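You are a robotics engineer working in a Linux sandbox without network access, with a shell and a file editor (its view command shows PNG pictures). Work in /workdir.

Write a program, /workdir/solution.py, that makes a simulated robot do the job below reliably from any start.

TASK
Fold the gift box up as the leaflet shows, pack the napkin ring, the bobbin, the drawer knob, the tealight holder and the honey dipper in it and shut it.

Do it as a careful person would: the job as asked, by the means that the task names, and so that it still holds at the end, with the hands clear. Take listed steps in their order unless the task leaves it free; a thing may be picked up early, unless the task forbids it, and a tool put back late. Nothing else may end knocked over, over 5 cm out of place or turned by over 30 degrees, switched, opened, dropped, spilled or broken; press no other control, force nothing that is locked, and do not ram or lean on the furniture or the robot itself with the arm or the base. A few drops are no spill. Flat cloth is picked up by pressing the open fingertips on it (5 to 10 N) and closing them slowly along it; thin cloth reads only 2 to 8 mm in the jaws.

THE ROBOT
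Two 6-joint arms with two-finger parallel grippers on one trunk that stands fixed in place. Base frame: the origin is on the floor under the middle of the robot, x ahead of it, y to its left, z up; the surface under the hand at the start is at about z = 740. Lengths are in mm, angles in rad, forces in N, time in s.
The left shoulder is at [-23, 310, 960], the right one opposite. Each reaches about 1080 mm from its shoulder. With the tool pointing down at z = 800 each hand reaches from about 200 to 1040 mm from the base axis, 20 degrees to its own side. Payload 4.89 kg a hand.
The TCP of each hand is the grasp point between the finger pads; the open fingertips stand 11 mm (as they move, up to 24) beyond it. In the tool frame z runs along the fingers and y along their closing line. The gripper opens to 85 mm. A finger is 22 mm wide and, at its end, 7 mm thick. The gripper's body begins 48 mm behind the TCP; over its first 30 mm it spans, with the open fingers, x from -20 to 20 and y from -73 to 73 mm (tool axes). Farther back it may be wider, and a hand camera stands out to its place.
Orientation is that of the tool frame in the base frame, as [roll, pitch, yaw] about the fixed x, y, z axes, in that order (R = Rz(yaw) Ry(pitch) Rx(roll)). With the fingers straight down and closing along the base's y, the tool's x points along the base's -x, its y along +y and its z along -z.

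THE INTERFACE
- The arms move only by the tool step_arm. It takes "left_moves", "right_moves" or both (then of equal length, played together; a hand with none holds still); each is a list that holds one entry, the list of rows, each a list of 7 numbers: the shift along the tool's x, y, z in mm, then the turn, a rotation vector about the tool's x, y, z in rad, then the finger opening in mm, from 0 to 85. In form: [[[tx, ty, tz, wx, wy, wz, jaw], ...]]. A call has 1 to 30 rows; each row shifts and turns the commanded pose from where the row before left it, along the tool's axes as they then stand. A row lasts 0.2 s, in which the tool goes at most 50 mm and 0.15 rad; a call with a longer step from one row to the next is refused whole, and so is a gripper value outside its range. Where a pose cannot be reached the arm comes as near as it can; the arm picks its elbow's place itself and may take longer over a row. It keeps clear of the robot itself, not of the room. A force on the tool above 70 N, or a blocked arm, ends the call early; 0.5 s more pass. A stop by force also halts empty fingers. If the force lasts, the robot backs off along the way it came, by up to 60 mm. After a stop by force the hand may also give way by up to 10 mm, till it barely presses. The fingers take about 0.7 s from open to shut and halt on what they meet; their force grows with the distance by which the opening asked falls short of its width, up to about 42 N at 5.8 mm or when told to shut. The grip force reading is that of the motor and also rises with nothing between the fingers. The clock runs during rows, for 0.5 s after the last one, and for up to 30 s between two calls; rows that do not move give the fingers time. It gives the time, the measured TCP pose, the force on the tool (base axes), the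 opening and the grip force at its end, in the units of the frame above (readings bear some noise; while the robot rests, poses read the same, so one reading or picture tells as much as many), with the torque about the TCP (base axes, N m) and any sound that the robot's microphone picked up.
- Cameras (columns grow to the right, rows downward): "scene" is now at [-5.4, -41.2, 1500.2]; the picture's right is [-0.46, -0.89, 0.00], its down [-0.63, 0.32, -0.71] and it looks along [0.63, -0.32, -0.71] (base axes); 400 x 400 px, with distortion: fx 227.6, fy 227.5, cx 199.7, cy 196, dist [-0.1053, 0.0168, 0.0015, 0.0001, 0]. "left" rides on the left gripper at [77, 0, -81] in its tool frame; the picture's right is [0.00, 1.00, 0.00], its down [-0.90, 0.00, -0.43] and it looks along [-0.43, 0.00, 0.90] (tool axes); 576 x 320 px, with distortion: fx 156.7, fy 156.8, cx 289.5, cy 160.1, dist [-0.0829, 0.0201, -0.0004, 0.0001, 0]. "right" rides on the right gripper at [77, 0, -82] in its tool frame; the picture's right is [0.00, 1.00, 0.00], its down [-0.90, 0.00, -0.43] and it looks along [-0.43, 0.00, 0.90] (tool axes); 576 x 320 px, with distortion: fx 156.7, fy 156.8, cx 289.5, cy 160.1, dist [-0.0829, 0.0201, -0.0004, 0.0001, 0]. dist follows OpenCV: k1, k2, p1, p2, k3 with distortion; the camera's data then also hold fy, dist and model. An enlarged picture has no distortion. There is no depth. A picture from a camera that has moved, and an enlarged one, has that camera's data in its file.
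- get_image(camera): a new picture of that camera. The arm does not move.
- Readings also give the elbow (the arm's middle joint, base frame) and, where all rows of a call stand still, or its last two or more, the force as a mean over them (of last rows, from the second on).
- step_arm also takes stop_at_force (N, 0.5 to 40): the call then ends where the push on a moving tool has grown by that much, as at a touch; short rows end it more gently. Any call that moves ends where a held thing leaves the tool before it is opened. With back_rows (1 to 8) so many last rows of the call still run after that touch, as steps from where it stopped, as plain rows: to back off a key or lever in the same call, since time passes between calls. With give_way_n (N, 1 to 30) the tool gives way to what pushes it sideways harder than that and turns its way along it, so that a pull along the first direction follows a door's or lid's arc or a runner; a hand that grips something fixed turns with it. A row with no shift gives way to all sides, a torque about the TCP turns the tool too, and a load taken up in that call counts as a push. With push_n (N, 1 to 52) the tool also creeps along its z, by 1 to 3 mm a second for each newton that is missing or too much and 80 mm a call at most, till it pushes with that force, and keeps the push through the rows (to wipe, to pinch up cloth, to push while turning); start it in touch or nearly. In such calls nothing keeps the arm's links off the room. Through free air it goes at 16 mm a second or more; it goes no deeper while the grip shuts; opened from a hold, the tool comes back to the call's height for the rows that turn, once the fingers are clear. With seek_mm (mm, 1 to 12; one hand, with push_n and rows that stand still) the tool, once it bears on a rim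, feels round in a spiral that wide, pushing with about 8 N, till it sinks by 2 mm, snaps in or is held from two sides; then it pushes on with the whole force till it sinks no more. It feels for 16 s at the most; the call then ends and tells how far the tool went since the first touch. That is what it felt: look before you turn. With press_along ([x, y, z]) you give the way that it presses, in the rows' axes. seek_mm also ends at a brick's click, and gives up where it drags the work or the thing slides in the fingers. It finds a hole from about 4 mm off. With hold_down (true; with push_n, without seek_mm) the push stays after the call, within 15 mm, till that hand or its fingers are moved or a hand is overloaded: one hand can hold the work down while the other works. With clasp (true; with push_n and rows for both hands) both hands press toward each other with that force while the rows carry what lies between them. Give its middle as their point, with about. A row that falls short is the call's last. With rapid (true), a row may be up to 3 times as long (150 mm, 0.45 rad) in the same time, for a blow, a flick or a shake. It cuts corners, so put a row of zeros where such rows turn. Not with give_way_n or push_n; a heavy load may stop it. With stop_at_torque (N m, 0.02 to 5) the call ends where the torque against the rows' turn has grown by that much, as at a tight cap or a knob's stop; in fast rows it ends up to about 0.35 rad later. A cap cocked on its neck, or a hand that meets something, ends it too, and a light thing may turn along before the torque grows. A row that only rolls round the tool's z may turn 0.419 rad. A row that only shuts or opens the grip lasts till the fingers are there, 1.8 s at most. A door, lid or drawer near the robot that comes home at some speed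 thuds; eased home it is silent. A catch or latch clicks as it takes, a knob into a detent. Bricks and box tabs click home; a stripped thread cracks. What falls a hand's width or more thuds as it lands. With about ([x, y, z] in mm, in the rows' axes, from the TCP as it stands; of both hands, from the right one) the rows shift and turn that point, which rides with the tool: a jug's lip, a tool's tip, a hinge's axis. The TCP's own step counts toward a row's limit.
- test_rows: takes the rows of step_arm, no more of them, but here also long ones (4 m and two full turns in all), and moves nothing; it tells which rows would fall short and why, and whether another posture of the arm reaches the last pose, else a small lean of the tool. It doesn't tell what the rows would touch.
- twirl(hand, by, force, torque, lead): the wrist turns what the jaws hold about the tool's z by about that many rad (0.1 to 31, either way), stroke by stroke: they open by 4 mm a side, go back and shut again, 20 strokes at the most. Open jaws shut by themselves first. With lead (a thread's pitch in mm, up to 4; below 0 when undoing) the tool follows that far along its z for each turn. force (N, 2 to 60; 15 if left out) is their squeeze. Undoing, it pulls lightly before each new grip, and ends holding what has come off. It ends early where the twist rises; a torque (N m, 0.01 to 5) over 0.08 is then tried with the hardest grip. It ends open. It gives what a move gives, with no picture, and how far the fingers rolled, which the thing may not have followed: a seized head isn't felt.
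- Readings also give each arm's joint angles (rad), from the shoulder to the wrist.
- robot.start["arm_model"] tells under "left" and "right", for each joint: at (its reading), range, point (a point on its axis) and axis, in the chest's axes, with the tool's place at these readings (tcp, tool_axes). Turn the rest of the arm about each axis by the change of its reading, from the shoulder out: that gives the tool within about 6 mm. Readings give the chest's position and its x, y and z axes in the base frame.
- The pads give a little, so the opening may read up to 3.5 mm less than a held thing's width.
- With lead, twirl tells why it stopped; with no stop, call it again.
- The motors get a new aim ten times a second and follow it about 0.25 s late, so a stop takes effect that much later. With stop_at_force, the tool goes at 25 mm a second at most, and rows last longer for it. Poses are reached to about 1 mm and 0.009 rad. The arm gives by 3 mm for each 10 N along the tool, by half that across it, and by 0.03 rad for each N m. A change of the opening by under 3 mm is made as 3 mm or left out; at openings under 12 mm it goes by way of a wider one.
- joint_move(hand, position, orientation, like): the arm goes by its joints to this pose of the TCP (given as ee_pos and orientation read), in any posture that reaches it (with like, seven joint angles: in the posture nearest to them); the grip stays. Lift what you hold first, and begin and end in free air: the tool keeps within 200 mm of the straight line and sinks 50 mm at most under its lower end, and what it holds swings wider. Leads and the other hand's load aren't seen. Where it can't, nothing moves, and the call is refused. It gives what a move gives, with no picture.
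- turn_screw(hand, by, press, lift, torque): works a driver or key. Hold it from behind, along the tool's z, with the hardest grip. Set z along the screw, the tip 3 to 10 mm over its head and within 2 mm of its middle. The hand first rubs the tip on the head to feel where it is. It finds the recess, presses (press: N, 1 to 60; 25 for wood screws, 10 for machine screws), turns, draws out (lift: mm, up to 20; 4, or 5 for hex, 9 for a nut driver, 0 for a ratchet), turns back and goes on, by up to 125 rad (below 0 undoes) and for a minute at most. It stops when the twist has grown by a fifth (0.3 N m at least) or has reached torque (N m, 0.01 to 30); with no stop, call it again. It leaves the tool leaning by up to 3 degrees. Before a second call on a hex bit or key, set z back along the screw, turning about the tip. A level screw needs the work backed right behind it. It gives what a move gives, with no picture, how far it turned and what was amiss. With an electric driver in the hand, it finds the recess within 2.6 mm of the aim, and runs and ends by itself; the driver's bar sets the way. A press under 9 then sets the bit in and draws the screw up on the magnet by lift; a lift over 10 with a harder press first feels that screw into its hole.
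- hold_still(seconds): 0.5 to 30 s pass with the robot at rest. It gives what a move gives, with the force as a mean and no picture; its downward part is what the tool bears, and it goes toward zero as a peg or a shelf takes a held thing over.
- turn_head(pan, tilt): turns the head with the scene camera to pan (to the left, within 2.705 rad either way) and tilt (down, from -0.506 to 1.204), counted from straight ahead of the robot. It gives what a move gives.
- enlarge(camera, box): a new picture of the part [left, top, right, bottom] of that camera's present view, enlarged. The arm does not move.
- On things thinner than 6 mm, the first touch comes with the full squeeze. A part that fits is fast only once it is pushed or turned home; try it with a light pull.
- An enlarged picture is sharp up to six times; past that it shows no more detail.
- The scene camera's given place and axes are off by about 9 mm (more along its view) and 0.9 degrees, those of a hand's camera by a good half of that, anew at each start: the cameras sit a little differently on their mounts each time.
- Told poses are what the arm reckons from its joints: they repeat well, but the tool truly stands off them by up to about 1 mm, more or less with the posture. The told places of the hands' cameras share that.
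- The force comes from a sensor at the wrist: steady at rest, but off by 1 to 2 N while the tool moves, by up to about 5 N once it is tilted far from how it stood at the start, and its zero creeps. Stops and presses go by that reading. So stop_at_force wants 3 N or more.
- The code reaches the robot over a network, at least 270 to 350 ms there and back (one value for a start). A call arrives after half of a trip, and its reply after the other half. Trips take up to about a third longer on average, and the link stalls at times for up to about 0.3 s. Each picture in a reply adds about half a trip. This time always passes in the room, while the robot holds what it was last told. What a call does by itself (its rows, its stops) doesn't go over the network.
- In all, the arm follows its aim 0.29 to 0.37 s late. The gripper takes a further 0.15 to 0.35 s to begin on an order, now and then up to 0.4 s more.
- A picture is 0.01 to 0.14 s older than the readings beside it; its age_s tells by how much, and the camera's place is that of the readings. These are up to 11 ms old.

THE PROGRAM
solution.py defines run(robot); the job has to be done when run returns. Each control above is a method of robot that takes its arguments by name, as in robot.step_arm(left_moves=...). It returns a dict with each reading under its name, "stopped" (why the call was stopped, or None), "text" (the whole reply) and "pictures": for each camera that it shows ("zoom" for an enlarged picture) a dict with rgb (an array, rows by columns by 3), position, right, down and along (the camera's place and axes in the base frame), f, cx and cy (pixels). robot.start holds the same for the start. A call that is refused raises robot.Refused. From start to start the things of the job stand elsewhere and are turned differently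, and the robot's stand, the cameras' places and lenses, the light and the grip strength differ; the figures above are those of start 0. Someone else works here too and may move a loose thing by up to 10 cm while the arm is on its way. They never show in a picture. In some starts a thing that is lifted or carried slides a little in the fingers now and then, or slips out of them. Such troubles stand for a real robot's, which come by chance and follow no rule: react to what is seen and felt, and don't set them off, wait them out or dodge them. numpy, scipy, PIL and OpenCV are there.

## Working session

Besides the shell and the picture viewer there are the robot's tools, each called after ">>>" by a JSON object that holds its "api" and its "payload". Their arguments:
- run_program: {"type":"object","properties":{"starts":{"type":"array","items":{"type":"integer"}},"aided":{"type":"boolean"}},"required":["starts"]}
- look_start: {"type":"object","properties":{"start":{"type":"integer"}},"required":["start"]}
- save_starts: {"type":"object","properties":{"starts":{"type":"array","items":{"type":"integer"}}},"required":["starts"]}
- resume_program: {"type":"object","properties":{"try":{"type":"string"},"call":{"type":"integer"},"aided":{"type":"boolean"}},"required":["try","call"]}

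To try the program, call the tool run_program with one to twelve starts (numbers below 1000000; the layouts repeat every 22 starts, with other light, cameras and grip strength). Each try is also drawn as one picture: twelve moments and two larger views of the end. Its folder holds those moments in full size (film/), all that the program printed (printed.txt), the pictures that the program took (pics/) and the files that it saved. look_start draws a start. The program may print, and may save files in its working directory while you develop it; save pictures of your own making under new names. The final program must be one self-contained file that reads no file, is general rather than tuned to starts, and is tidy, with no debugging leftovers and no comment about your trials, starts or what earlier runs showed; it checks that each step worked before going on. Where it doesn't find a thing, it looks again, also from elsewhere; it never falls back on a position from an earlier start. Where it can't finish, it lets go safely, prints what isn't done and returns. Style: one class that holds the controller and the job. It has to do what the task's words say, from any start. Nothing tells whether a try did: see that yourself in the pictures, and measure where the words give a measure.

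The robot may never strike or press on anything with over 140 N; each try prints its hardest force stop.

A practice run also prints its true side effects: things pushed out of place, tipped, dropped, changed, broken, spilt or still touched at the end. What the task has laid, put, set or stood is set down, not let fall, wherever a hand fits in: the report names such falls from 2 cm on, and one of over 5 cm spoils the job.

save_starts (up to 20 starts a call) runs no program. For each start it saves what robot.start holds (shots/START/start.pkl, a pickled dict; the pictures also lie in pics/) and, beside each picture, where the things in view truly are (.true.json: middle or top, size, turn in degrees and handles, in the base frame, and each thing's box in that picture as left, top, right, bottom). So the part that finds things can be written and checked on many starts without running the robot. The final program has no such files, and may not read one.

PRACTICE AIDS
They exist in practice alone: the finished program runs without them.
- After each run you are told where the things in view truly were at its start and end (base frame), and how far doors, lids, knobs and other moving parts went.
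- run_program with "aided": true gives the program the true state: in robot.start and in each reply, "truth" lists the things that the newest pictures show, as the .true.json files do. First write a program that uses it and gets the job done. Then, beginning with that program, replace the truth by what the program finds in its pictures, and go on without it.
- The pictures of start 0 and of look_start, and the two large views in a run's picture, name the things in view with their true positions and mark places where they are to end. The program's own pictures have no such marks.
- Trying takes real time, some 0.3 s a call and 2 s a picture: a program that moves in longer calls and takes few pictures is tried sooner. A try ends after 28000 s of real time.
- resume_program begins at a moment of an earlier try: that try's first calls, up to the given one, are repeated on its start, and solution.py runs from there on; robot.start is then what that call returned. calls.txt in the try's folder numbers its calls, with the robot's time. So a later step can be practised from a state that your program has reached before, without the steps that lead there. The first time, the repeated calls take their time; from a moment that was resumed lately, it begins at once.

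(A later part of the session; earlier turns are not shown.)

```bash
cd /workdir/src; wc -l *.py; cat a_head.py; cat b_motion.py
```

```text
   308 a_head.py
   247 a_see.py
   294 b_motion.py
   201 c_eyes.py
   258 c_fold.py
   253 d_move.py
    72 dev.py
    85 e_job.py
     4 ed.py
    28 mock.py
     6 x25.py
    25 x26.py
    17 x27.py
  1798 total
"""Folds a mailer box from its flat blank, packs five wooden things in it and shuts it.

Lengths are in mm. The box's frame has its origin under the middle of the base, x toward the right
side (away from the robot), y toward the lid and z up. A pose is (TCP, tool axes, opening).
"""
import functools
import itertools
import re

import cv2
import numpy as np
from scipy.optimize import linear_sum_assignment
from scipy.spatial.transform import Rotation

HANDS = ("left", "right")
OTHER = {"left": "right", "right": "left"}
SIDE = {"left": -1, "right": 1}
X, Y, UP = np.eye(3)
JOINT_LOW = np.array([-2.967, -1.658, 0.035, -1.152, 0.3, -3.054])
JOINT_HIGH = np.array([2.967, 1.955, 2.862, 4.765, 2.85, 3.054])
TIP = 23.8      # from the TCP to the end of the shut fingers
CARD = 3.0
CAMERA, SIGHT = np.array([77, 0, -81]), np.array([-0.1, 0, 0.995])    # a hand's camera and the middle of its clear view
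FRAMING = {"left": [60, 0, 516, 253], "right": [60, 0, 516, 253], "scene": [20, 20, 380, 380]}
# The views of the flat blank for each hand: where along it, from how far, which way, and the way of the picture's width.
SURVEY = ((90, 400, (0, 0, -1), (0, 1, 0)), (-120, 330, (0, 0, -1), (0, -1, 0)), (100, 230, (0.5, 0, -1), (0, -1, 0)))


def mirrored(outline):
    return [(-x, y) for x, y in outline]


def symmetric(half):
    return half + mirrored(half)[::-1]


# The blank: for each panel its parent, a point of its crease, the way it lies from there, and its outline.
FRONT_EAR = [(100.2, -98), (100.2, -158.3), (132.6, -158.3), (142.7, -139), (142.7, -98)]
BACK_EAR = [(100.2, 98), (100.2, 154), (132.6, 154), (142.7, 134.5), (142.7, 98)]
WALL = [(96.5, -98), (144.6, -98), (144.6, 98), (96.5, 98)]
WING = [(92, 156), (107, 162.5), (121, 177), (132.2, 199.5), (132.2, 321.5), (92, 336.5)]
PANELS = {
    "base": (None, (0, 0), (0, 1), symmetric([(96.5, -101.7), (96.5, 101.7)])),
    "right side": ("base", (96.5, 0), (1, 0), WALL),
    "left side": ("base", (-96.5, 0), (-1, 0), mirrored(WALL)),
    "right front ear": ("right side", (120, -98), (0, -1), FRONT_EAR),
    "left front ear": ("left side", (-120, -98), (0, -1), mirrored(FRONT_EAR)),
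    "right back ear": ("right side", (120, 98), (0, 1), BACK_EAR),
    "left back ear": ("left side", (-120, 98), (0, 1), mirrored(BACK_EAR)),
    "front wall": ("base", (0, -101.7), (0, -1), symmetric([(96.5, -101.7), (96.5, -149.5)])),
    "wall top": ("front wall", (0, -149.5), (0, -1), symmetric([(93.5, -149.5), (93.5, -156.2)])),
    "inner wall": ("wall top", (0, -156.2), (0, -1), symmetric([(93.5, -156.2), (91.4, -202.8)])),
    "back wall": ("base", (0, 101.7), (0, 1), symmetric([(96.5, 101.7), (96.5, 149.6)])),
    "lid": ("back wall", (0, 149.6), (0, 1), symmetric([(92, 149.6), (92, 342.6)])),
    "right lid wing": ("lid", (92, 250), (1, 0), WING),
    "left lid wing": ("lid", (-92, 250), (-1, 0), mirrored(WING)),
    "lid flap": ("lid", (0, 342.6), (0, 1), symmetric([(87, 342.6), (76.5, 383)])),
}
# The folds in their order: how far each is bent, for how many seconds, and the least angle at which it has to come to rest.
FOLDS = {"right side": (176, 10, 82), "left side": (176, 10, 82), "right front ear": (145, 0, 55), "left front ear": (145, 0, 55),
         "right back ear": (162, 0, 55), "left back ear": (162, 0, 55), "front wall": (140, 4, 82),
         "right lid wing": (180, 1, 90), "lid flap": (135, 0, 52), "left lid wing": (180, 1, 90), "back wall": (102, 3, 27)}
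# The things to pack, in that order: length, width, brightness and warmth of colour, and the place for each in the box.
THINGS = {"honey dipper": (123, 23, 310, 0.19), "tealight holder": (55, 55, 350, 0.18), "napkin ring": (44, 44, 235, 0.26),
          "bobbin": (33, 33, 450, 0.11), "drawer knob": (34, 34, 215, 0.12)}
SLOTS = {"honey dipper": (0, 64), "tealight holder": (-42, 10), "napkin ring": (42, 12), "bobbin": (-28, -46), "drawer knob": (36, -44)}

# Where the holding hand may press, by the part of the box.
BASE_SPOTS = list(itertools.product((-50, -20, 20, 50), (-70, -25, 25, 70)))
REAR_SPOTS = list(itertools.product((-40, 0, 40), (20, 50, 75)))
FRONT_SPOTS = list(itertools.product((-40, 0, 40), (-45, -15)))
LID_SPOTS = list(itertools.product((-50, -20, 20, 50), (185, 225, 265, 305)))


class Trouble(Exception):
    """A step could not be done."""


class Astray(Trouble):
    """The box does not seem to be where it was."""


def unit(v):
    v = np.asarray(v, float)
    return v / np.linalg.norm(v, axis=-1, keepdims=True)


def sin(degrees):
    return np.sin(np.radians(degrees))


def cos(degrees):
    return np.cos(np.radians(degrees))


def level(heading):
    return np.array([cos(heading), sin(heading), 0])


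def heading_of(v):
    return np.degrees(np.arctan2(v[1], v[0]))


def wrapped(degrees):
    return (degrees + 180) % 360 - 180


def turn(axis, degrees):
    return Rotation.from_rotvec(np.asarray(axis, float) * np.radians(degrees)).as_matrix()


def tool_axes(z, x=None, y=None):
    """Tool axes with the fingers along z, and x or y as near as can be to the one given."""
    z = unit(z)
    x = unit(np.cross(y, z)) if x is None else unit(x - z * (x @ z))
    return np.column_stack([x, np.cross(z, x), z])


def leaning(heading, tilt, spin=0):
    """Tool axes for a hand that leans toward a heading; at spin 0 its camera is on top."""
    toward = level(heading)
    return tool_axes(-cos(tilt) * UP - sin(tilt) * toward, x=sin(tilt) * UP - cos(tilt) * toward) @ turn(UP, spin)


def tip_length(jaw):
    return np.interp(jaw, [0, 20, 40, 60, 72, 85], [TIP, 24.1, 22.7, 18.9, 15.5, 10.8])


def touching(point, axes, way=-UP):
    """The pose in which the shut fingers' foremost edge, seen along way, is at the point."""
    corner = axes @ (np.clip(5 * way @ axes, -1, 1) * [11, 7, 0] + [0, 0, TIP])
    return point - corner, axes, 0


def contact(pose):
    """Where shut fingers in this pose touch a level face."""
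    return 2 * pose[0] - touching(pose[0], pose[1])[0]


def shifted(pose, shift):
    return (pose[0] + shift, *pose[1:])


def hover(pose, height=75):
    """The pose lifted until the fingertips are that high over the table."""
    place, axes, jaw = pose
    tip = place[2] + tip_length(jaw) * axes[2, 2] - 11 * abs(axes[2, 0]) - (7 + jaw / 2) * abs(axes[2, 1])
    return shifted(pose, max(0, height - tip) * UP)


def crease_of(name, folds=None, along=0):
    """A point of a panel's crease, the way the panel lies when unfolded and the way it folds to."""
    parent, point, way, _ = PANELS[name]
    rotation, shift = panel_frames(folds or {})[parent]
    point = np.array([*point + along * np.abs(way[::-1]), CARD / 2])
    return rotation @ point + shift, rotation @ [*way, 0], rotation @ UP


def pushing(crease, radius, angles, axes):
    """Poses in which shut fingers bear on a panel's outer face as it stands at these angles."""
    point, out, up = crease
    normals = [cos(a) * up - sin(a) * out for a in angles]
    return [touching(point + radius * (cos(a) * out + sin(a) * up) - CARD / 2 * normal, axes, normal)
            for a, normal in zip(angles, normals)]


def beside(crease, axes, far, high):
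    """The pose of upright shut fingers whose inner lower edge is so far out from a crease and so high."""
    return crease[0] + crease[1] * (far + 11) + UP * (high + TIP), axes, 0


def astride(crease, way, far, high, lean, jaw):
    """The pose in which the outer fingertip is so far out from the front wall's crease and so high."""
    point, out, _ = crease
    across, along = UP * sin(lean) - out * cos(lean), -out * sin(lean) - UP * cos(lean)
    return point + out * far + UP * high + across * jaw / 2 - along * tip_length(jaw), tool_axes(along, y=way * across), jaw


def nipping(crease, way, inside, high, lean):
    """The pose in which the outer finger holds the front wall upright and the inner fingertip is at that place."""
    jaw = (inside + 1) / cos(lean) if lean > 0 else (inside + 1) * cos(lean) + (high - 48.5) * sin(lean)
    return astride(crease, way, jaw * cos(lean) - inside, high - jaw * sin(lean), lean, jaw)


def rolled(crease, way, angle):
    """The nipping pose in which the inner wall is rolled over by that angle."""
    inside, high = 6.7 + 36 * sin(angle) - 1.5 * cos(angle), 48.5 + 36 * cos(angle) + 1.5 * sin(angle)
    return nipping(crease, way, inside, high, np.interp(angle, [70, 150], [40, -10]))


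def between(start, poses, step):
    """The poses with others between them, so that no row is longer than step."""
    path = []
    for pose in poses:
        twist = Rotation.from_matrix(start[1].T @ pose[1]).as_rotvec()
        rows = max(1, int(np.ceil(max(np.linalg.norm(pose[0] - start[0]) / step, np.linalg.norm(twist) / 0.14))))
        for k in np.arange(1, rows + 1) / rows:
            path.append((start[0] + k * (pose[0] - start[0]), start[1] @ Rotation.from_rotvec(k * twist).as_matrix(), pose[2]))
        start = pose
    return path


def panel_frames(folds):
    """For each panel the turn and shift that take it from the flat blank to its place in the box's frame."""
    frames = {None: (np.eye(3), np.zeros(3))}
    for name, (parent, crease, way, _) in PANELS.items():
        rotation, shift = frames[parent]
        own = turn([way[1], -way[0], 0], folds.get(name, 0))
        crease = np.array([*crease, CARD / 2])
        frames[name] = rotation @ own, shift + rotation @ (crease - own @ crease)
    return frames


def outline_of(name, frames, height=CARD / 2):
    rotation, shift = frames[name]
    return np.array([(x, y, height) for x, y in PANELS[name][3]]) @ rotation.T + shift


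def shoulder(hand):
    return np.array([60.0, -420.0 * SIDE[hand], 960.0])


def joints_for(hand, poses):
    """Joint angles with the elbow up for each pose; NaN where it is out of reach."""
    side = SIDE[hand]
    place, axes = np.array([p[0] for p in poses]), np.array([p[1] for p in poses])
    along = axes[:, :, 2]
    wrist = place - 242 * along - shoulder(hand)
    with np.errstate(invalid="ignore"):
        pan = np.arctan2(wrist[:, 1], wrist[:, 0]) - np.arcsin(134 * side / np.hypot(wrist[:, 0], wrist[:, 1]))
        out = np.outer(np.cos(pan), X) + np.outer(np.sin(pan), Y)
        across = np.cross(UP, out)
        link = unit(np.cross(along, across))
        far, high = ((wrist - 100 * link) * out).sum(1), (wrist - 100 * link)[:, 2]
        elbow = np.arccos((far ** 2 + high ** 2 - 425 ** 2 - 392 ** 2) / (2 * 425 * 392))
    lift = np.arctan2(far, high) - np.arctan2(392 * np.sin(elbow), 425 + 392 * np.cos(elbow))
    pitch = (lift + elbow + np.arctan2(link[:, 2], (link * out).sum(1)) + 1.3) % (2 * np.pi) - 1.3
    yaw = np.arccos(np.clip(side * (along * across).sum(1), -1, 1))
    roll = side * np.arctan2((link * axes[:, :, 1]).sum(1), -(link * axes[:, :, 0]).sum(1))
    return np.column_stack([side * pan, lift, elbow, pitch, yaw, roll])


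RADII = np.array([60, 50, 55, 38, 40, 40, 40, 40, 27, 24, 19, 16, 16, 11, 11], float)
GRIPPER, FINGERS = 7, 13    # where these parts begin among an arm's capsules


def arm_shape(hand, q, jaw=0):
    """TCP, tool axes and the ends of the capsules that enclose the arm, for each row of joint angles."""
    side, q = SIDE[hand], np.atleast_2d(q)[:, :, None]
    out = np.cos(side * q[:, 0]) * X + np.sin(side * q[:, 0]) * Y
    across = side * np.cross(UP, out)
    upper, fore = (np.sin(a) * out + np.cos(a) * UP for a in (q[:, 1], q[:, 1] + q[:, 2]))
    pitch = q[:, 3] - q[:, 1] - q[:, 2]
    link = np.cos(pitch) * out + np.sin(pitch) * UP
    z = np.cos(q[:, 4]) * across + np.sin(q[:, 4]) * (np.sin(pitch) * out - np.cos(pitch) * UP)
    x = side * np.cross(link, z) * np.sin(q[:, 5]) - link * np.cos(q[:, 5])
    y = np.cross(z, x)
    root = shoulder(hand) + 138 * across
    elbow = root - 131 * across + 425 * upper
    first = elbow + 392 * fore
    second = first + 127 * across
    wrist = second + 100 * link
    tcp = wrist + 242 * z
    half, tip = np.reshape(jaw, (-1, 1)) / 2, np.reshape(tip_length(jaw), (-1, 1))

    def at(a, b, c):
        return tcp + a * x + b * y + c * z
    ends = [(root - 100 * across, root + 20 * across), (root, root + 400 * upper),
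            (elbow + 20 * across, elbow + 140 * across), (elbow, first), (first - 20 * across, second),
            (second - 10 * link, wrist + 10 * link), (wrist - 20 * z, wrist + 100 * z),
            (at(0, 0, -142), at(0, 0, -88)), (at(45, 0, -108), at(81, 0, -99)),
            (at(-38, -12, -106), at(-38, 12, -106)), (at(0, -47, -66), at(0, 47, -66))]
    ends += [(at(0, k * (half + 14), tip - 47), at(0, k * (48 + half / 4), -62)) for k in (-1, 1)]
    ends += [(at(0, k * (half + 1), tip - 10), at(0, k * (half + 6), tip - 40)) for k in (-1, 1)]
    return tcp, np.stack([x, y, z], -1), np.array(ends).transpose(2, 0, 1, 3)


def gaps(ends, radii, others, other_radii):
    """Least gap between two sets of capsules, (..., n, 2, 3) and (..., m, 2, 3)."""
    a, b = ends[..., :, None, :, :], others[..., None, :, :, :]
    u, v, w = a[..., 1, :] - a[..., 0, :], b[..., 1, :] - b[..., 0, :], a[..., 0, :] - b[..., 0, :]
    uu, vv, uv, uw, vw = (np.einsum("...i,...i", p, q) for p, q in ((u, u), (v, v), (u, v), (u, w), (v, w)))
    s = np.clip((uv * vw - uw * vv) / (uu * vv - uv * uv + 1e-3), 0, 1)
    t = np.clip((uv * s + vw) / (vv + 1e-6), 0, 1)
    s = np.clip((uv * t - uw) / (uu + 1e-6), 0, 1)
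    apart = np.linalg.norm(w + u * s[..., None] - v * t[..., None], axis=-1)
    return (apart - radii[:, None] - other_radii).min((-1, -2))




def joint_course(hand, stops):
    """Joint angles, row by row, through joint-space stops, easing in and out of each leg."""
    rows = []
    for a, b in zip(stops, stops[1:]):
        tcp, axes, _ = arm_shape(hand, np.linspace(a, b, 9))
        twist = Rotation.from_matrix(axes[:-1].transpose(0, 2, 1) @ axes[1:]).magnitude().max()
        span = 8 * max(np.linalg.norm(np.diff(tcp, axis=0), axis=1).max() / 100, twist / 0.42)
        count = int(np.ceil(max(1.25 * span, np.sqrt(4 * span), 1)))
        speed = np.minimum(1, 5 * np.minimum(np.arange(count) + 0.5, np.arange(count)[::-1] + 0.5) / count)
        rows += list(a + np.outer(np.cumsum(speed) / speed.sum(), b - a))
    return np.array(rows)


LOOKING = [leaning(*angles) for angles in itertools.product(range(0, 360, 30), (0, 15, 30, 45, 60), range(0, 360, 45))]
HOLDING = [leaning(*angles) for angles in itertools.product(range(0, 360, 20), (25, 35, 45), (0, 35, -35, 90, -90, 180))]




class GiftBoxJob:
    """The controller of both arms, what it knows of the table, and the job."""

    def __init__(self, robot):
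        self.robot = robot
        self.reading = robot.start
        self.origin, self.axes = 740 * UP, np.eye(3)
        self.folds = dict.fromkeys(PANELS, 0.0)
        self.aim = {hand: self.base_pose(hand) for hand in HANDS}
        self.holder = None
        self.mounts = {camera: np.zeros(6) for camera in (*HANDS, "scene")}
        self.edge, self.top, self.clutter = None, None, None
        self.things = {}
        self.clicks = 0
        self.settled, self.trusting = None, False

    # ----- readings and moves -----

    def to_base(self, pose):
        return self.origin + self.axes @ pose[0], self.axes @ pose[1], pose[2]

    def to_box(self, pose):
        return (pose[0] - self.origin) @ self.axes, self.axes.T @ pose[1], pose[2]

    def base_pose(self, hand):
        axes = Rotation.from_euler("xyz", self.reading[hand + "_orientation"]).as_matrix()
        return np.array(self.reading[hand + "_ee_pos"]), axes, float(np.clip(self.reading[hand + "_opening"], 0, 85))

    def pose(self, hand):
        return self.to_box(self.base_pose(hand))

    def aimed(self, hand):
        return self.to_box(self.aim[hand])

    def force(self, hand):
        return self.reading[hand + "_wrist_force"] @ self.axes

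    def joints(self, hand, poses=None):
        return joints_for(hand, [self.to_base(pose) for pose in poses or [self.pose(hand)]])

    def resync(self, hand):
        self.aim[hand] = (*self.base_pose(hand)[:2], self.aim[hand][2])

    def call(self, control, **arguments):
        reply = getattr(self.robot, control)(**arguments)
        if "left_ee_pos" in reply:
            self.reading = reply
        self.clicks += reply["text"].count("click")
        return reply

    def play(self, paths, **options):
        """Sends one row for each pose of each hand's path; returns why the robot stopped, if it did."""
        length = max(map(len, paths.values()))
        paths = {hand: path + path[-1:] * (length - len(path)) for hand, path in paths.items()}
        if self.holder in paths:
            self.holder = None
        first = 0
        while first < length:
            moves = {}
            for hand, path in paths.items():
                rows = []
                for pose in map(self.to_base, path[first:first + 30]):
                    place, axes, _ = self.aim[hand]
                    twist = Rotation.from_matrix(axes.T @ pose[1]).as_rotvec()
                    rows.append([float(v) for v in (*(pose[0] - place) @ axes, *twist, pose[2])])
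                    self.aim[hand] = pose
                moves[hand + "_moves"] = [rows]
            reply = self.call("step_arm", **moves, **options)
            stop, short = reply["stopped"], re.search("out of reach|f[ae]ll short", reply["text"])
            if not stop and not short:
                first += 30
                continue
            for hand in paths:
                self.resync(hand)
            if short:
                raise Trouble("a hand could not reach its place")
            if "passed its limit" in stop or "blocked" in stop:
                raise Trouble("a hand ran into something")
            if "left the tool" not in stop or options.get("rapid"):
                return stop
            first += int(re.search(r"row (\d+)", stop)[1]) - 1
            for hand, path in paths.items():
                lead = between(self.aimed(hand), [path[first]], 12)[:-1]
                if lead:
                    self.play({hand: lead})
        return None

    def stroke(self, hand, *legs, **options):
        """Moves a hand along legs, each the longest row and then the poses to go through."""
        path = [self.aimed(hand)]
        for step, *poses in legs:
            path += between(path[-1], poses, step)
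        return self.play({hand: path[1:]}, **options)

    # ----- keeping clear -----

    def obstacles(self, *states, without=None):
        """Capsules around the things and along the edges of raised panels, also in further states of the folds."""
        ends = [np.zeros((2, 3))]
        for state in ({}, *states):
            frames = panel_frames({**self.folds, **state})
            for name in PANELS:
                corners = outline_of(name, frames)
                if corners[:, 2].max() > 8:
                    corners = corners @ self.axes.T + self.origin
                    ends += list(np.stack([corners, np.roll(corners, 1, 0)], 1))
                    if name == "lid":
                        ends += [corners[[0, 2]], corners[[1, 3]]]
        capsules = [(edge, 2) for edge in np.unique(np.round(ends), axis=0)]
        capsules += [capsule_of(name, *place) for name, place in self.things.items() if name != without]
        return np.array([c[0] for c in capsules]), np.array([c[1] for c in capsules])

    def room(self, q, ends, obstacles=None):
        """How far each posture stays from joint stops, the arm itself, its stand, the table and what is on it."""
        high = ends[..., 2] - self.origin[2]
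        stand = np.maximum(ends[..., 0] - 160, ends[..., 2] - 797) - RADII[:, None]
        rooms = [400 * np.minimum(q - JOINT_LOW, JOINT_HIGH - q).min(1), 100 * q[:, 2] - 10,
                 stand[:, 3:].min((1, 2)), (high - RADII[:, None])[:, :FINGERS - 2].min((1, 2)),
                 gaps(ends[:, 6:11], RADII[6:11], ends[:, [0, 1, 3]], RADII[[0, 1, 3]])]
        if self.clutter is not None:
            away = sample(self.clutter, cell_of(np.nan_to_num(ends)).reshape(len(q), -1, 2), 500).reshape(high.shape)
            rooms.append((np.maximum(0.87 * away + 0.5 * np.maximum(high - 30, 0), high - 330) - RADII[:, None]).min((1, 2)))
        if obstacles is not None:
            rooms.append(gaps(ends[:, GRIPPER:], RADII[GRIPPER:], *obstacles))
        return np.nan_to_num(np.min(rooms, 0), nan=-99)

    def postures(self, hand, poses, obstacles=None):
        """Joint angles, shape and room of an arm for each pose."""
        q = self.joints(hand, poses)
        shapes = arm_shape(hand, q, [pose[2] for pose in poses])[2]
        return q, shapes, self.room(q, shapes, obstacles)

    def workable(self, hand, ways, obstacles=None):
        """For each way (a list of poses) that a hand can follow: its index, shapes, room and the travel to its start."""
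        found, now = [], self.joints(hand)[0]
        q, shapes, rooms = self.postures(hand, [pose for way in ways for pose in way], obstacles)
        for index, rows in enumerate(np.split(np.arange(len(q)), np.cumsum([len(way) for way in ways])[:-1])):
            if rooms[rows].min() > 0 and np.abs(np.diff(q[rows], axis=0)).max(initial=0) < 2:
                found.append((index, shapes[rows], rooms[rows].min(), np.abs(q[rows[0]] - now).max()))
        return found

    def choose(self, ways, costs):
        """The hand and the way of working alone that leave the most room for the least cost and travel."""
        scores, obstacles = [], self.obstacles()
        for hand in HANDS:
            clear = {index: room for index, _, room, _ in self.workable(hand, [way[:2] for way in ways], obstacles)}
            scores += [(min(room, clear[index], 24) - effort - costs[index], hand, index)
                       for index, _, room, effort in self.workable(hand, ways) if index in clear]
        if not scores:
            raise Trouble("neither hand can work there")
        return max(scores)[1:]

    def is_free(self, courses, standing, jaws, obstacles):
        """Whether the hands can follow these courses at the same time while the rest stand as given."""
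        length = max(map(len, courses.values()))
        shapes, least = {}, []
        for hand in HANDS:
            q = np.vstack([standing[hand], *courses.get(hand, [])])
            q = np.column_stack([np.interp(np.arange(0, length + 0.1, 1 / 3), range(len(q)), c) for c in q.T])
            shapes[hand] = arm_shape(hand, q, jaws[hand])[2]
            if hand in courses:
                tips = shapes[hand][:, FINGERS:, 0, 2].min(1) - self.origin[2] - 45
                least.append(np.minimum(self.room(q, shapes[hand], obstacles), tips))
        least.append(gaps(shapes["left"], RADII, shapes["right"], RADII) - 20)
        return all(room.min() >= min(14, room[0] - 2, room[-1] - 2) for room in least)

    def route(self, hand, standing, goal, jaws, obstacles):
        """A free course for one hand, straight or by way of one other posture."""
        start = standing[hand]
        middle = (start + goal) / 2
        ways = [[start, goal]]
        for back, pan, blend in itertools.product((0.2, 0.45, 0.8), (0, -0.3, -0.7, 0.3), (middle, start, goal)):
            ways.append([start, np.r_[(middle + [pan, -back, 0.3 * back, -0.7 * back, 0, 0])[:5], blend[5]], goal])
        for way in ways:
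            course = joint_course(hand, way)
            if self.is_free({hand: course}, standing, jaws, obstacles):
                return course
        return None

    def resting(self, hand):
        """A pose high on the hand's own side, out of the other hand's way."""
        return self.to_box((np.array([400, -560.0 * SIDE[hand], 1130]), tool_axes(-UP, y=Y), self.aim[hand][2]))

    def travel(self, goals):
        """Takes hands through free air to their goal poses, together where they can."""
        if self.holder in goals:
            self.let_go()
        obstacles = self.obstacles()
        jaws = {hand: max(self.aim[hand][2], goals.get(hand, self.aim[hand])[2]) for hand in HANDS}
        start = {hand: self.joints(hand)[0] for hand in HANDS}
        ends = {hand: self.joints(hand, [pose])[0] for hand, pose in goals.items()}
        if any(np.isnan(q).any() for q in ends.values()):
            raise Trouble("a place is out of reach")
        stages = [{hand: joint_course(hand, [start[hand], q]) for hand, q in ends.items()}]
        if not self.is_free(stages[0], start, jaws, obstacles) or self.meet({**start, **ends}, jaws):
            orders = [[(hand, ends[hand]) for hand in order] for order in itertools.permutations(ends)]
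            for hand in HANDS:
                if hand != self.holder and OTHER[hand] in ends:
                    aside = (hand, self.joints(hand, [self.resting(hand)])[0])
                    orders.append([aside, (OTHER[hand], ends[OTHER[hand]])] + [(hand, ends.get(hand))] * (hand in ends))
            for order in orders:
                standing, stages = dict(start), []
                for hand, q in order:
                    course = self.route(hand, standing, q, jaws, obstacles)
                    standing[hand] = q
                    if course is None or self.meet(standing, jaws):
                        break
                    stages.append({hand: course})
                else:
                    break
            else:
                raise Trouble("there is no free way for the arms")
        for stage in stages:
            paths = {}
            for hand, course in stage.items():
                tcp, axes, _ = arm_shape(hand, np.vstack([course, course[-1]]))
                paths[hand] = [self.to_box((*pose, goals.get(hand, self.aim[hand])[2])) for pose in zip(tcp, axes)]
            stop = self.play(paths, rapid=True)
            if stop:
                raise Trouble("a move was stopped: " + stop)
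            for hand in stage:
                if np.linalg.norm(self.base_pose(hand)[0] - self.aim[hand][0]) > 2:
                    self.resync(hand)

    @staticmethod
    def meet(standing, jaws):
        left, right = (arm_shape(hand, standing[hand], jaws[hand])[2] for hand in HANDS)
        return gaps(left, RADII, right, RADII)[0] < 0

    # ----- one hand holds, the other works -----

    def let_go(self):
        """Lifts the hands that are down at the box."""
        for hand in sorted(HANDS, key=lambda hand: hand == self.holder):
            if hover(self.pose(hand), 70)[0][2] > self.pose(hand)[0][2]:
                self.resync(hand)
                self.stroke(hand, (30, hover(self.aimed(hand), 85)))
                self.resync(hand)

    def lower(self, hand, *poses):
        """Takes a hand down gently through poses in which it should touch nothing."""
        if self.stroke(hand, (5, *poses), stop_at_force=8):
            raise Trouble("something is in a hand's way")

    def press(self, hand, force):
        """Has a hand press down and go on pressing."""
        along = [float(v) for v in -UP @ self.aim[hand][1]]
        self.play({hand: [self.aimed(hand)] * 3}, push_n=force, hold_down=True, press_along=along)
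        self.resync(hand)
        self.holder = hand
        if self.force(hand)[2] < 0.5 * force - 4:
            raise Trouble("the holding hand found nothing to press on")

    def plan(self, ways, costs, spots, sweeps):
        """Chooses a hand, a way for it to work (a list of poses) and a pose for the other hand to hold the box in."""
        best, obstacles = (0, None), self.obstacles(*sweeps)
        holds = [touching(np.array([*spot, CARD]), axes) for spot in spots for axes in HOLDING]
        for hand in HANDS:
            works, other = self.workable(hand, ways), OTHER[hand]
            q, shape, room = self.postures(other, holds)
            _, above, room_above = self.postures(other, [hover(pose, 85) for pose in holds])
            keep = np.flatnonzero(np.minimum(room, room_above) > 0)
            if not works or not len(keep):
                continue
            room = np.min([room[keep], room_above[keep], self.room(q[keep], shape[keep], obstacles) + 8], 0)
            effort = np.abs(q[keep] - self.joints(other)).max(1)
            for index, work, work_room, work_effort in works:
                worth = 100 - effort - work_effort - costs[index]
                hopeful = np.flatnonzero((room > 0) & (worth + np.minimum(room, min(work_room, 24)) > best[0] + 0.5))
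                if not len(hopeful):
                    continue
                apart = np.minimum(gaps(shape[keep[hopeful], None], RADII, work[None], RADII).min(1),
                                   gaps(above[keep[hopeful]], RADII, work[:1], RADII))
                least = np.minimum(np.minimum(room[hopeful], apart - 6), min(work_room, 24))
                score = np.where(least > 0, worth[hopeful] + least, 0)
                if score.max() > best[0]:
                    best = (score.max(), (hand, index, holds[keep[hopeful[score.argmax()]]]))
                    self.note = least[score.argmax()]
        if best[1] is None:
            raise Trouble("the two hands find no room to work together")
        return best[1]

    def set_up(self, way, options, spots, force, sweeps=(), cost=lambda option: 0):
        """Puts one hand down on the box and the other at the start of way(option); returns that hand and option."""
        ways = [way(option) for option in options]
        hand, index, hold = self.plan(ways, [cost(option) for option in options], spots, sweeps)
        self.travel({hand: ways[index][0], OTHER[hand]: hover(hold, 85)})
        self.lower(OTHER[hand], hover(hold, 70), shifted(hold, 5 * UP))
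        self.press(OTHER[hand], force)
        self.S('held')
        self.check_place()
        return hand, options[index]
```

```bash
cd /workdir/src; cat c_fold.py
```

```text
    # ----- folding -----

    def prise(self, hand, crease, width, axes, push):
        """Lifts a flat panel by friction on its edge, so that it stays a little way up; returns its crease as felt."""
        point, out, _ = crease
        at = functools.partial(beside, crease, axes)
        self.stroke(hand, (40, at(width + 7, 12)), (8, at(width + 7, 3)))
        on_table = self.overhang(point + width * out) < -5 and self.stroke(hand, (1.5, at(width + 7, -7)), stop_at_force=3)
        floor = self.pose(hand)[0][2] - TIP - point[2] - 1.2 if on_table else -0.8
        self.S('floor %.1f' % floor)
        for _ in range(4):
            short = push / 3
            self.stroke(hand, (10, at(width + 6, floor)), (4, at(width - short, floor)))
            short += np.clip((push - self.force(hand) @ out) / 1.7, -5, 8)
            self.stroke(hand, (3, at(width - short, floor)))
            self.S('push')
            error = (self.pose(hand)[0] - crease[0]) @ out - 9 - width
            crease, short = (crease[0] + error * out, out, UP), short + error
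            at = functools.partial(beside, crease, axes)
            self.stroke(hand, (20, *[at((width - short) * cos(a), floor + (width - 0.7 * short) * sin(a))
                                     for a in (4, 10, 17, 25, 34, 45)]))
            self.S('t45')
            lifted = self.force(hand) @ out > 0.25 * push
            self.stroke(hand, (12, at(0.75 * width, 0.6 * width), at(width + 4, 0.3 * width), at(width + 4, 1)))
            self.S('rest')
            if lifted:
                return crease
        raise Trouble("a panel could not be lifted off the table")

    def overhang(self, point):
        """How far a place stands out over the table's front edge."""
        normal, offset = self.edge
        return offset - normal @ (self.origin + self.axes @ point)

    def fold_panel(self, name, top, dwell):
        """Raises a side, a wing or the flap and folds it over to the angle top, from where it springs back."""
        width, push, spots = (48.1, 23, BASE_SPOTS) if "side" in name else (40.3, 28, LID_SPOTS)
        radius, sweeps = width - 11, [{name: 90}, {name: 140}]
        creases = [crease_of(name, along=along) for along in (0, -35, 35)]
        hanging = [crease for crease in creases if self.overhang(crease[0] + width * crease[1]) > 22]
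        if hanging:
            def from_below(option):
                crease, axes = option
                start = touching(crease[0] + crease[1] * (width + 16) - 14 * UP, axes, UP - crease[1])
                return [hover(start), start, *pushing(crease, radius, (60, top - 15), axes)]
            options = [(crease, leaning(heading_of(crease[1]) + swing, 35, spin))
                       for crease, swing, spin in itertools.product(hanging, (0, 30, -30), (180, 0, 90, -90))]
            hand, (crease, axes) = self.set_up(from_below, options, spots, 45, sweeps)
            start = from_below((crease, axes))[1]
            legs = [(35, start), (10, shifted(start, -24 * crease[1])), (8, *pushing(crease, radius, range(0, 90, 11), axes))]
        else:
            def from_above(option):
                return [beside(*option, width + 7, 75), beside(*option, width + 7, 0), *pushing(option[0], radius, (90, top), option[1])]
            options = [(crease, tool_axes(-UP, x=way * crease[1])) for crease in creases for way in (1, -1)]
            hand, (crease, axes) = self.set_up(from_above, options, spots, 48, sweeps)
            if self.folds[name] < 12:
                crease = self.prise(hand, crease, width, axes, push)
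            at = functools.partial(beside, crease, axes)
            legs = [(30, at(width + 4, 1)), (6, *[at(width * cos(a) - 5, width * (sin(a) - 0.3)) for a in (19, 28, 37, 46, 55)]),
                    (8, at(0.3 * width, 0.85 * radius))]
        self.stroke(hand, *legs, (8, *pushing(crease, radius, [*range(90, top, 11), top], axes)))
        self.S('top')
        if dwell:
            self.call("hold_still", seconds=dwell)
        back = pushing(crease, radius, range(top - 20, 50, -20), axes)
        self.stroke(hand, (16, *back), (30, hover(back[-1], 90)))
        self.S('back')
        ears = {ear: -42 for ear in PANELS if PANELS[ear][0] == name}
        self.inspect({name: 0.53 * top, **ears}, 340 if "flap" in name else crease_of(name)[0][1])

    def fold_ear(self, name, top):
        """Leans the side out so that its ear swings clear of the card below, creases the ear and sets the side square."""
        point, out, _ = crease_of(name)
        corner, inward = np.sign(point) * [96.5, 98, 0], -np.sign(point) * X
        first = int(min(self.folds[name], 0)) - 20

        def swung(way, angle):
            normal = cos(angle) * inward - sin(angle) * out
            lean, high = np.interp(angle, [0, 100, 150], [12, 20, 0]), np.interp(angle, [0, 120], [8, 18])
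            axes = tool_axes(sin(lean) * normal - cos(lean) * UP, x=way * inward)
            return pushing((corner + high * UP, out, inward), 42, [angle], axes)[0]

        def poses(way):
            inside = touching(corner - 70 * out + 22 * inward + 30 * UP, tool_axes(-UP, x=way * inward), -inward)
            return [hover(inside), inside, *[swung(way, a) for a in (first, 45, 90, 130, top)]]
        spots = [(x, -np.sign(point[1]) * y) for x in (-40, 0, 40) for y in (0, 35, 70)]
        hand, way = self.set_up(poses, (1, -1), spots, 35, [{name: 90}, {name: 140}])
        inside, outside = poses(way)[1:3]
        self.stroke(hand, (30, inside), (7, shifted(inside, -26 * inward)), (20, inside), (45, hover(inside), hover(outside)),
                    (12, outside), (14, *[swung(way, a) for a in (*range(first + 15, top, 18), top)]))
        self.S('top')
        back = [swung(way, a) for a in np.linspace(top - 20, 0.55 * top - 25, 4)]
        away = touching(corner - 28 * out - 20 * inward + 34 * UP, inside[1], inward)
        self.stroke(hand, (20, *back), (45, hover(back[-1]), hover(away)), (35, away), (7, shifted(away, 20.5 * inward)),
                    (20, away), (45, hover(away)))
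        self.S('off')
        self.inspect({name: 0.55 * top, PANELS[name][0]: 90}, 0)

    def fold_front_wall(self):
        """Stands the front wall up, rolls its inner wall down over the ears and clicks its tabs home."""
        crease, flat = crease_of("front wall"), self.folds["wall top"] < 25

        def poses(option):
            axes = tool_axes(-UP, x=option[0] * Y)
            raising = [beside(crease, axes, *place) for place in ((108, 75), (108, 0), (0, 85), (-40, 35), (50, 115))]
            rolling = [astride(crease, option[1], *place, 40, 85) for place in ((80, 80), (34, 23))]
            return raising * flat + rolling + [rolled(crease, option[1], angle) for angle in (70, 150)]
        hand, (first, way) = self.set_up(poses, list(itertools.product((1, -1), repeat=2)), REAR_SPOTS, 42)
        if flat:
            crease = self.raise_front_wall(hand, crease, tool_axes(-UP, x=first * Y))
        locked = self.roll_inner_wall(hand, crease, way)
        self.folds.update({"wall top": 90, "inner wall": 90} if locked else {"wall top": 56, "inner wall": 50})
        self.folds.update({"right front ear": 90, "left front ear": 90})
        self.inspect({"front wall": 90 if locked else 51}, 0)

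    def raise_front_wall(self, hand, crease, axes):
        """Lifts the front wall by the inner wall's edge, stands it up and bends its top over; returns its crease as felt."""
        point, out, _ = crease
        if self.folds["front wall"] < 20:
            point = self.prise(hand, (point + 50 * out, out, UP), 51, axes, 21)[0] - 50 * out
        at = functools.partial(beside, (point, out), axes)
        by_edge = [at(95 * cos(a), 95 * sin(a) - np.interp(a, [5, 30, 60], [9, 10, 14])) for a in (5, 8, 11, *range(15, 56, 5))]
        by_face = [at(radius * cos(a), radius * sin(a)) for a, radius in ((58, 85), (68, 86), (78, 87), (88, 88), (98, 88))]
        self.stroke(hand, (8, *by_edge), (10, *by_face, at(-3, 68))); self.S('up')
        over = [at(-radius * sin(a), 47.8 + radius * cos(a)) for a, radius in ((20, 21), (40, 21), (58, 23), (68, 30), (75, 37), (85, 41))]
        self.stroke(hand, (4, *over)); self.S('over')
        for back in (3.5, 6, 9, 1):    # the ears must lie flat against the wall, or the inner wall lands on them
            self.stroke(hand, (2, at(back - 41, 51.4))); self.S('back')
            down = [at(back - 22 - radius * sin(a), 47.8 + radius * cos(a)) for a, radius in ((95, 20), (110, 21), (125, 22), (140, 23))]
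            if not self.stroke(hand, (3, *down), stop_at_force=16):
                break
            self.S('stopped')
        else:
            raise Trouble("the inner wall does not pass the ears")
        self.S('down')
        self.call("hold_still", seconds=4)
        self.stroke(hand, (14, at(-40, 50), at(-20, 70), at(10, 90), at(50, 115))); self.S('off')
        self.folds.update({"front wall": 52, "wall top": 57, "inner wall": 28})
        return point - out, out, UP

    def roll_inner_wall(self, hand, crease, way):
        """Takes the front wall between the fingers and rolls the inner wall down; returns whether its tabs clicked home."""
        at, nip = functools.partial(astride, crease, way), functools.partial(nipping, crease, way)
        clicks = self.clicks
        self.stroke(hand, (25, at(80, 80, 40, 85), at(48, 30, 40, 85)),
                    (8, *[at(*place, 40, 85) for place in ((34, 23), (24, 26), (12, 33), (1, 38))]),
                    (4, at(1, 42, 40, 72), at(1, 42, 40, 60), at(1, 40, 40, 55)))
        self.S('on')
        self.stroke(hand, (4, *[rolled(crease, way, a) for a in range(70, 151, 8)]))
        self.S('rolled')
        self.call("hold_still", seconds=2)
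        nips = [nip(inside, 18, -15) for inside in (22, 18, 14, 11)]
        self.stroke(hand, (4, *nips, *[(*nips[-1][:2], 0)] * 3)); self.S('nipped')
        for lean in (-4, -19) * 4:    # the tabs scrape over the base, and rocking walks them to their slots
            if self.clicks - clicks < 2:
                self.stroke(hand, (1.5, *[(*nip(7.5, 22.5 + 0.15 * lean, lean)[:2], 0)] * 2)); self.S('rock %d' % lean)
        wide = (*nip(8, 20, 0)[:2], 30)
        if self.clicks == clicks:
            self.stroke(hand, (5, *[rolled(crease, way, a) for a in range(150, 69, -16)], at(1, 42, 40, 85)),
                        (12, at(24, 26, 40, 85), at(48, 30, 40, 85), at(80, 80, 40, 85)))
            return False
        top = touching(crease[0] + [0, 4.2, 48.5], wide[1])
        self.stroke(hand, (4, *[(*self.aimed(hand)[:2], 30)] * 3, wide)); self.S('open')
        self.stroke(hand, (25, hover(wide, 66), *[hover(top, 66)] * 4), (8, shifted(top, 4 * UP)), (2, shifted(top, -11 * UP)))
        self.S('pressed')
        self.stroke(hand, (15, hover(top, 90)))
        self.S('off')
        return True

    def raise_lid(self):
        """Takes the lid by a wing and stands it up, which creases the back wall, and eases it back to where it rests."""
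        def pinch(option, angle, jaw, back=0):
            name, way, slant = option
            side, bend = np.sign(PANELS[name][1][0]), 12 * min(1, angle / 25)
            rotation, shift = panel_frames({**self.folds, "back wall": angle - bend, "lid": bend})[name]
            axes = rotation @ tool_axes(-side * cos(slant) * X - sin(slant) * Y, y=way * UP)
            return rotation @ [side * 124, min(300, 370 - 1.5 * slant), CARD / 2] + shift - back * axes[:, 2], axes, jaw

        def poses(option):
            return [pinch(option, 0, 30, 70), *[pinch(option, a, 30) for a in (0, 35, 70, 102)]]
        options = list(itertools.product(("right lid wing", "left lid wing"), (1, -1), (45, 30, 15, 60)))
        hand, option = self.set_up(poses, options, FRONT_SPOTS, 25, [{"back wall": 50}, {"back wall": 90, "lid": 12}], lambda option: abs(option[2] - 40) / 6)
        at = functools.partial(pinch, option)
        self.stroke(hand, (30, at(0, 30), at(0, 0), at(0, 0))); self.S('pinched')
        self.stroke(hand, (30, *[at(a, 0) for a in (4, 10, *range(18, 91, 8), 96, 102)])); self.S('up')
        self.call("hold_still", seconds=3)
        self.stroke(hand, (30, *[at(a, 0) for a in range(94, 45, -8)], at(46, 30), at(46, 30), at(46, 30, 70))); self.S('off')
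        self.inspect({"back wall": 34}, 0)

    def shut_lid(self):
        """One hand brings the lid over and backs the box; the other tucks the flap in and presses the lid home."""
        def behind(option, angle, radius):
            spin, swing = option
            tilt, steep = np.interp(angle, [60, 130], [45, 30]), max(angle, 45)
            across = upward(180 - tilt)
            axes = turn(across, swing) @ leaning(90, tilt, spin)
            point = crease_of("back wall")[0] + 47.9 * upward(min(angle, 90)) + 193 * upward(angle) + 1.5 * upward(angle - 90)
            thick = 7 * np.clip(0.5 + 3 * across @ upward(steep + 90), 0, 1)
            return point - (193 - radius) * upward(steep) - (40 + thick) * across - tip_length(80) * axes[:, 2], axes, 80

        def upward(angle):
            return cos(angle) * Y + sin(angle) * UP

        def tucking(axes, lid, angle, further=0):
            return shifted(pushing(crease_of("lid flap", {"back wall": 90, "lid": lid}), 100 - lid, [angle], axes)[0], further * Y)

        def backing(axes):
            return touching(np.array([0, -104, 40]), axes, Y)

        def pressing(axes, y, z):
            return touching(np.array([0, y, z]), axes)
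        self.let_go()
        backs = list(itertools.product((90, -90), (0, 20, -20, 35, -35)))
        fronts = [turn(Y, swing) @ leaning(270, 30, spin) for spin, swing in itertools.product((0, 180), (0, 20, -20, 35, -35))]
        back_ways = [[shifted(behind(option, 24, 165), 60 * Y + 90 * UP), shifted(behind(option, 24, 165), 60 * Y),
                      *[behind(option, *step) for step in ((24, 165), (60, 165), (105, 165), (108, 65), (164, 69))]] for option in backs]
        front_ways = [[hover(backing(axes), 90), backing(axes), tucking(axes, 70, 50), pressing(axes, -75, 50)] for axes in fronts]
        scores = []
        for hand in HANDS:
            for a, b in itertools.product(self.workable(hand, back_ways), self.workable(OTHER[hand], front_ways)):
                room = min(a[2], b[2], gaps(a[1][:, None], RADII, b[1][None], RADII).min())
                swing = abs(backs[a[0]][1]) + 100 * abs(fronts[b[0]][0, 2])
                scores += [(min(room, 24) - 0.2 * swing - a[3] - b[3], hand, a[0], b[0])] * int(room > 0)
        if not scores:
            raise Trouble("the two hands find no room to shut the lid")
        _, hand, back, front = max(scores)
        self.S('shut %s' % ((hand, backs[back], front, max(scores)[0]),))
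        self.travel({hand: back_ways[back][0], OTHER[hand]: front_ways[front][0]})
        self.check_place()
        other, axes, at = OTHER[hand], fronts[front], functools.partial(behind, backs[back])
        self.stroke(other, (30, backing(axes)))
        self.stroke(hand, (25, *back_ways[back][1:3], *[at(a, 165) for a in range(33, 106, 9)]),
                    (14, *[at(*step) for step in ((108, 65), (117, 65), (126, 65), (135, 66), (145, 67), (155, 68), (161, 69))]))
        self.folds.update({"back wall": 84, "lid": 60})
        before = shifted(tucking(axes, 70, 50), 5 * UP - 40 * Y)
        self.stroke(other, (20, shifted(backing(axes), -35 * Y), before))
        for further in (7, 10, 13):    # the box and both hands give a little as the flap is pushed in
            self.stroke(hand, (6, at(161, 69)))
            self.S('over')
            self.stroke(other, (20, tucking(axes, 70, 50)), (6, *[tucking(axes, 70, a, further * (a - 50) / 56) for a in (65, 80, 92, 100, 106)]))
            self.S('tucked')
            lids = (72, 74, 76, 78, 79, 80, 80)
            self.play({hand: [at(93 + lid, 69) for lid in lids], other: [tucking(axes, lid, 106, further) for lid in lids]})
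            self.S('in')
            self.stroke(other, (8, shifted(self.aimed(other), -28 * Y)), (25, pressing(axes, -130, 105), pressing(axes, -72, 105)))
            self.S('left')
            self.stroke(other, (5, pressing(axes, -72, 49)), stop_at_force=18)
            self.S('home')
            if contact(self.pose(other))[2] < 56:
                break
            self.stroke(other, (20, pressing(axes, -72, 135), before))
        else:
            raise Trouble("the flap does not go in behind the front wall")
        self.play({h: between(self.aimed(h), [shifted(self.aimed(h), 60 * UP)], 12) for h in HANDS})
        self.S('up')
        self.folds.update({"back wall": 88, "lid flap": 86})
        self.inspect({"lid": 92}, 0)
```

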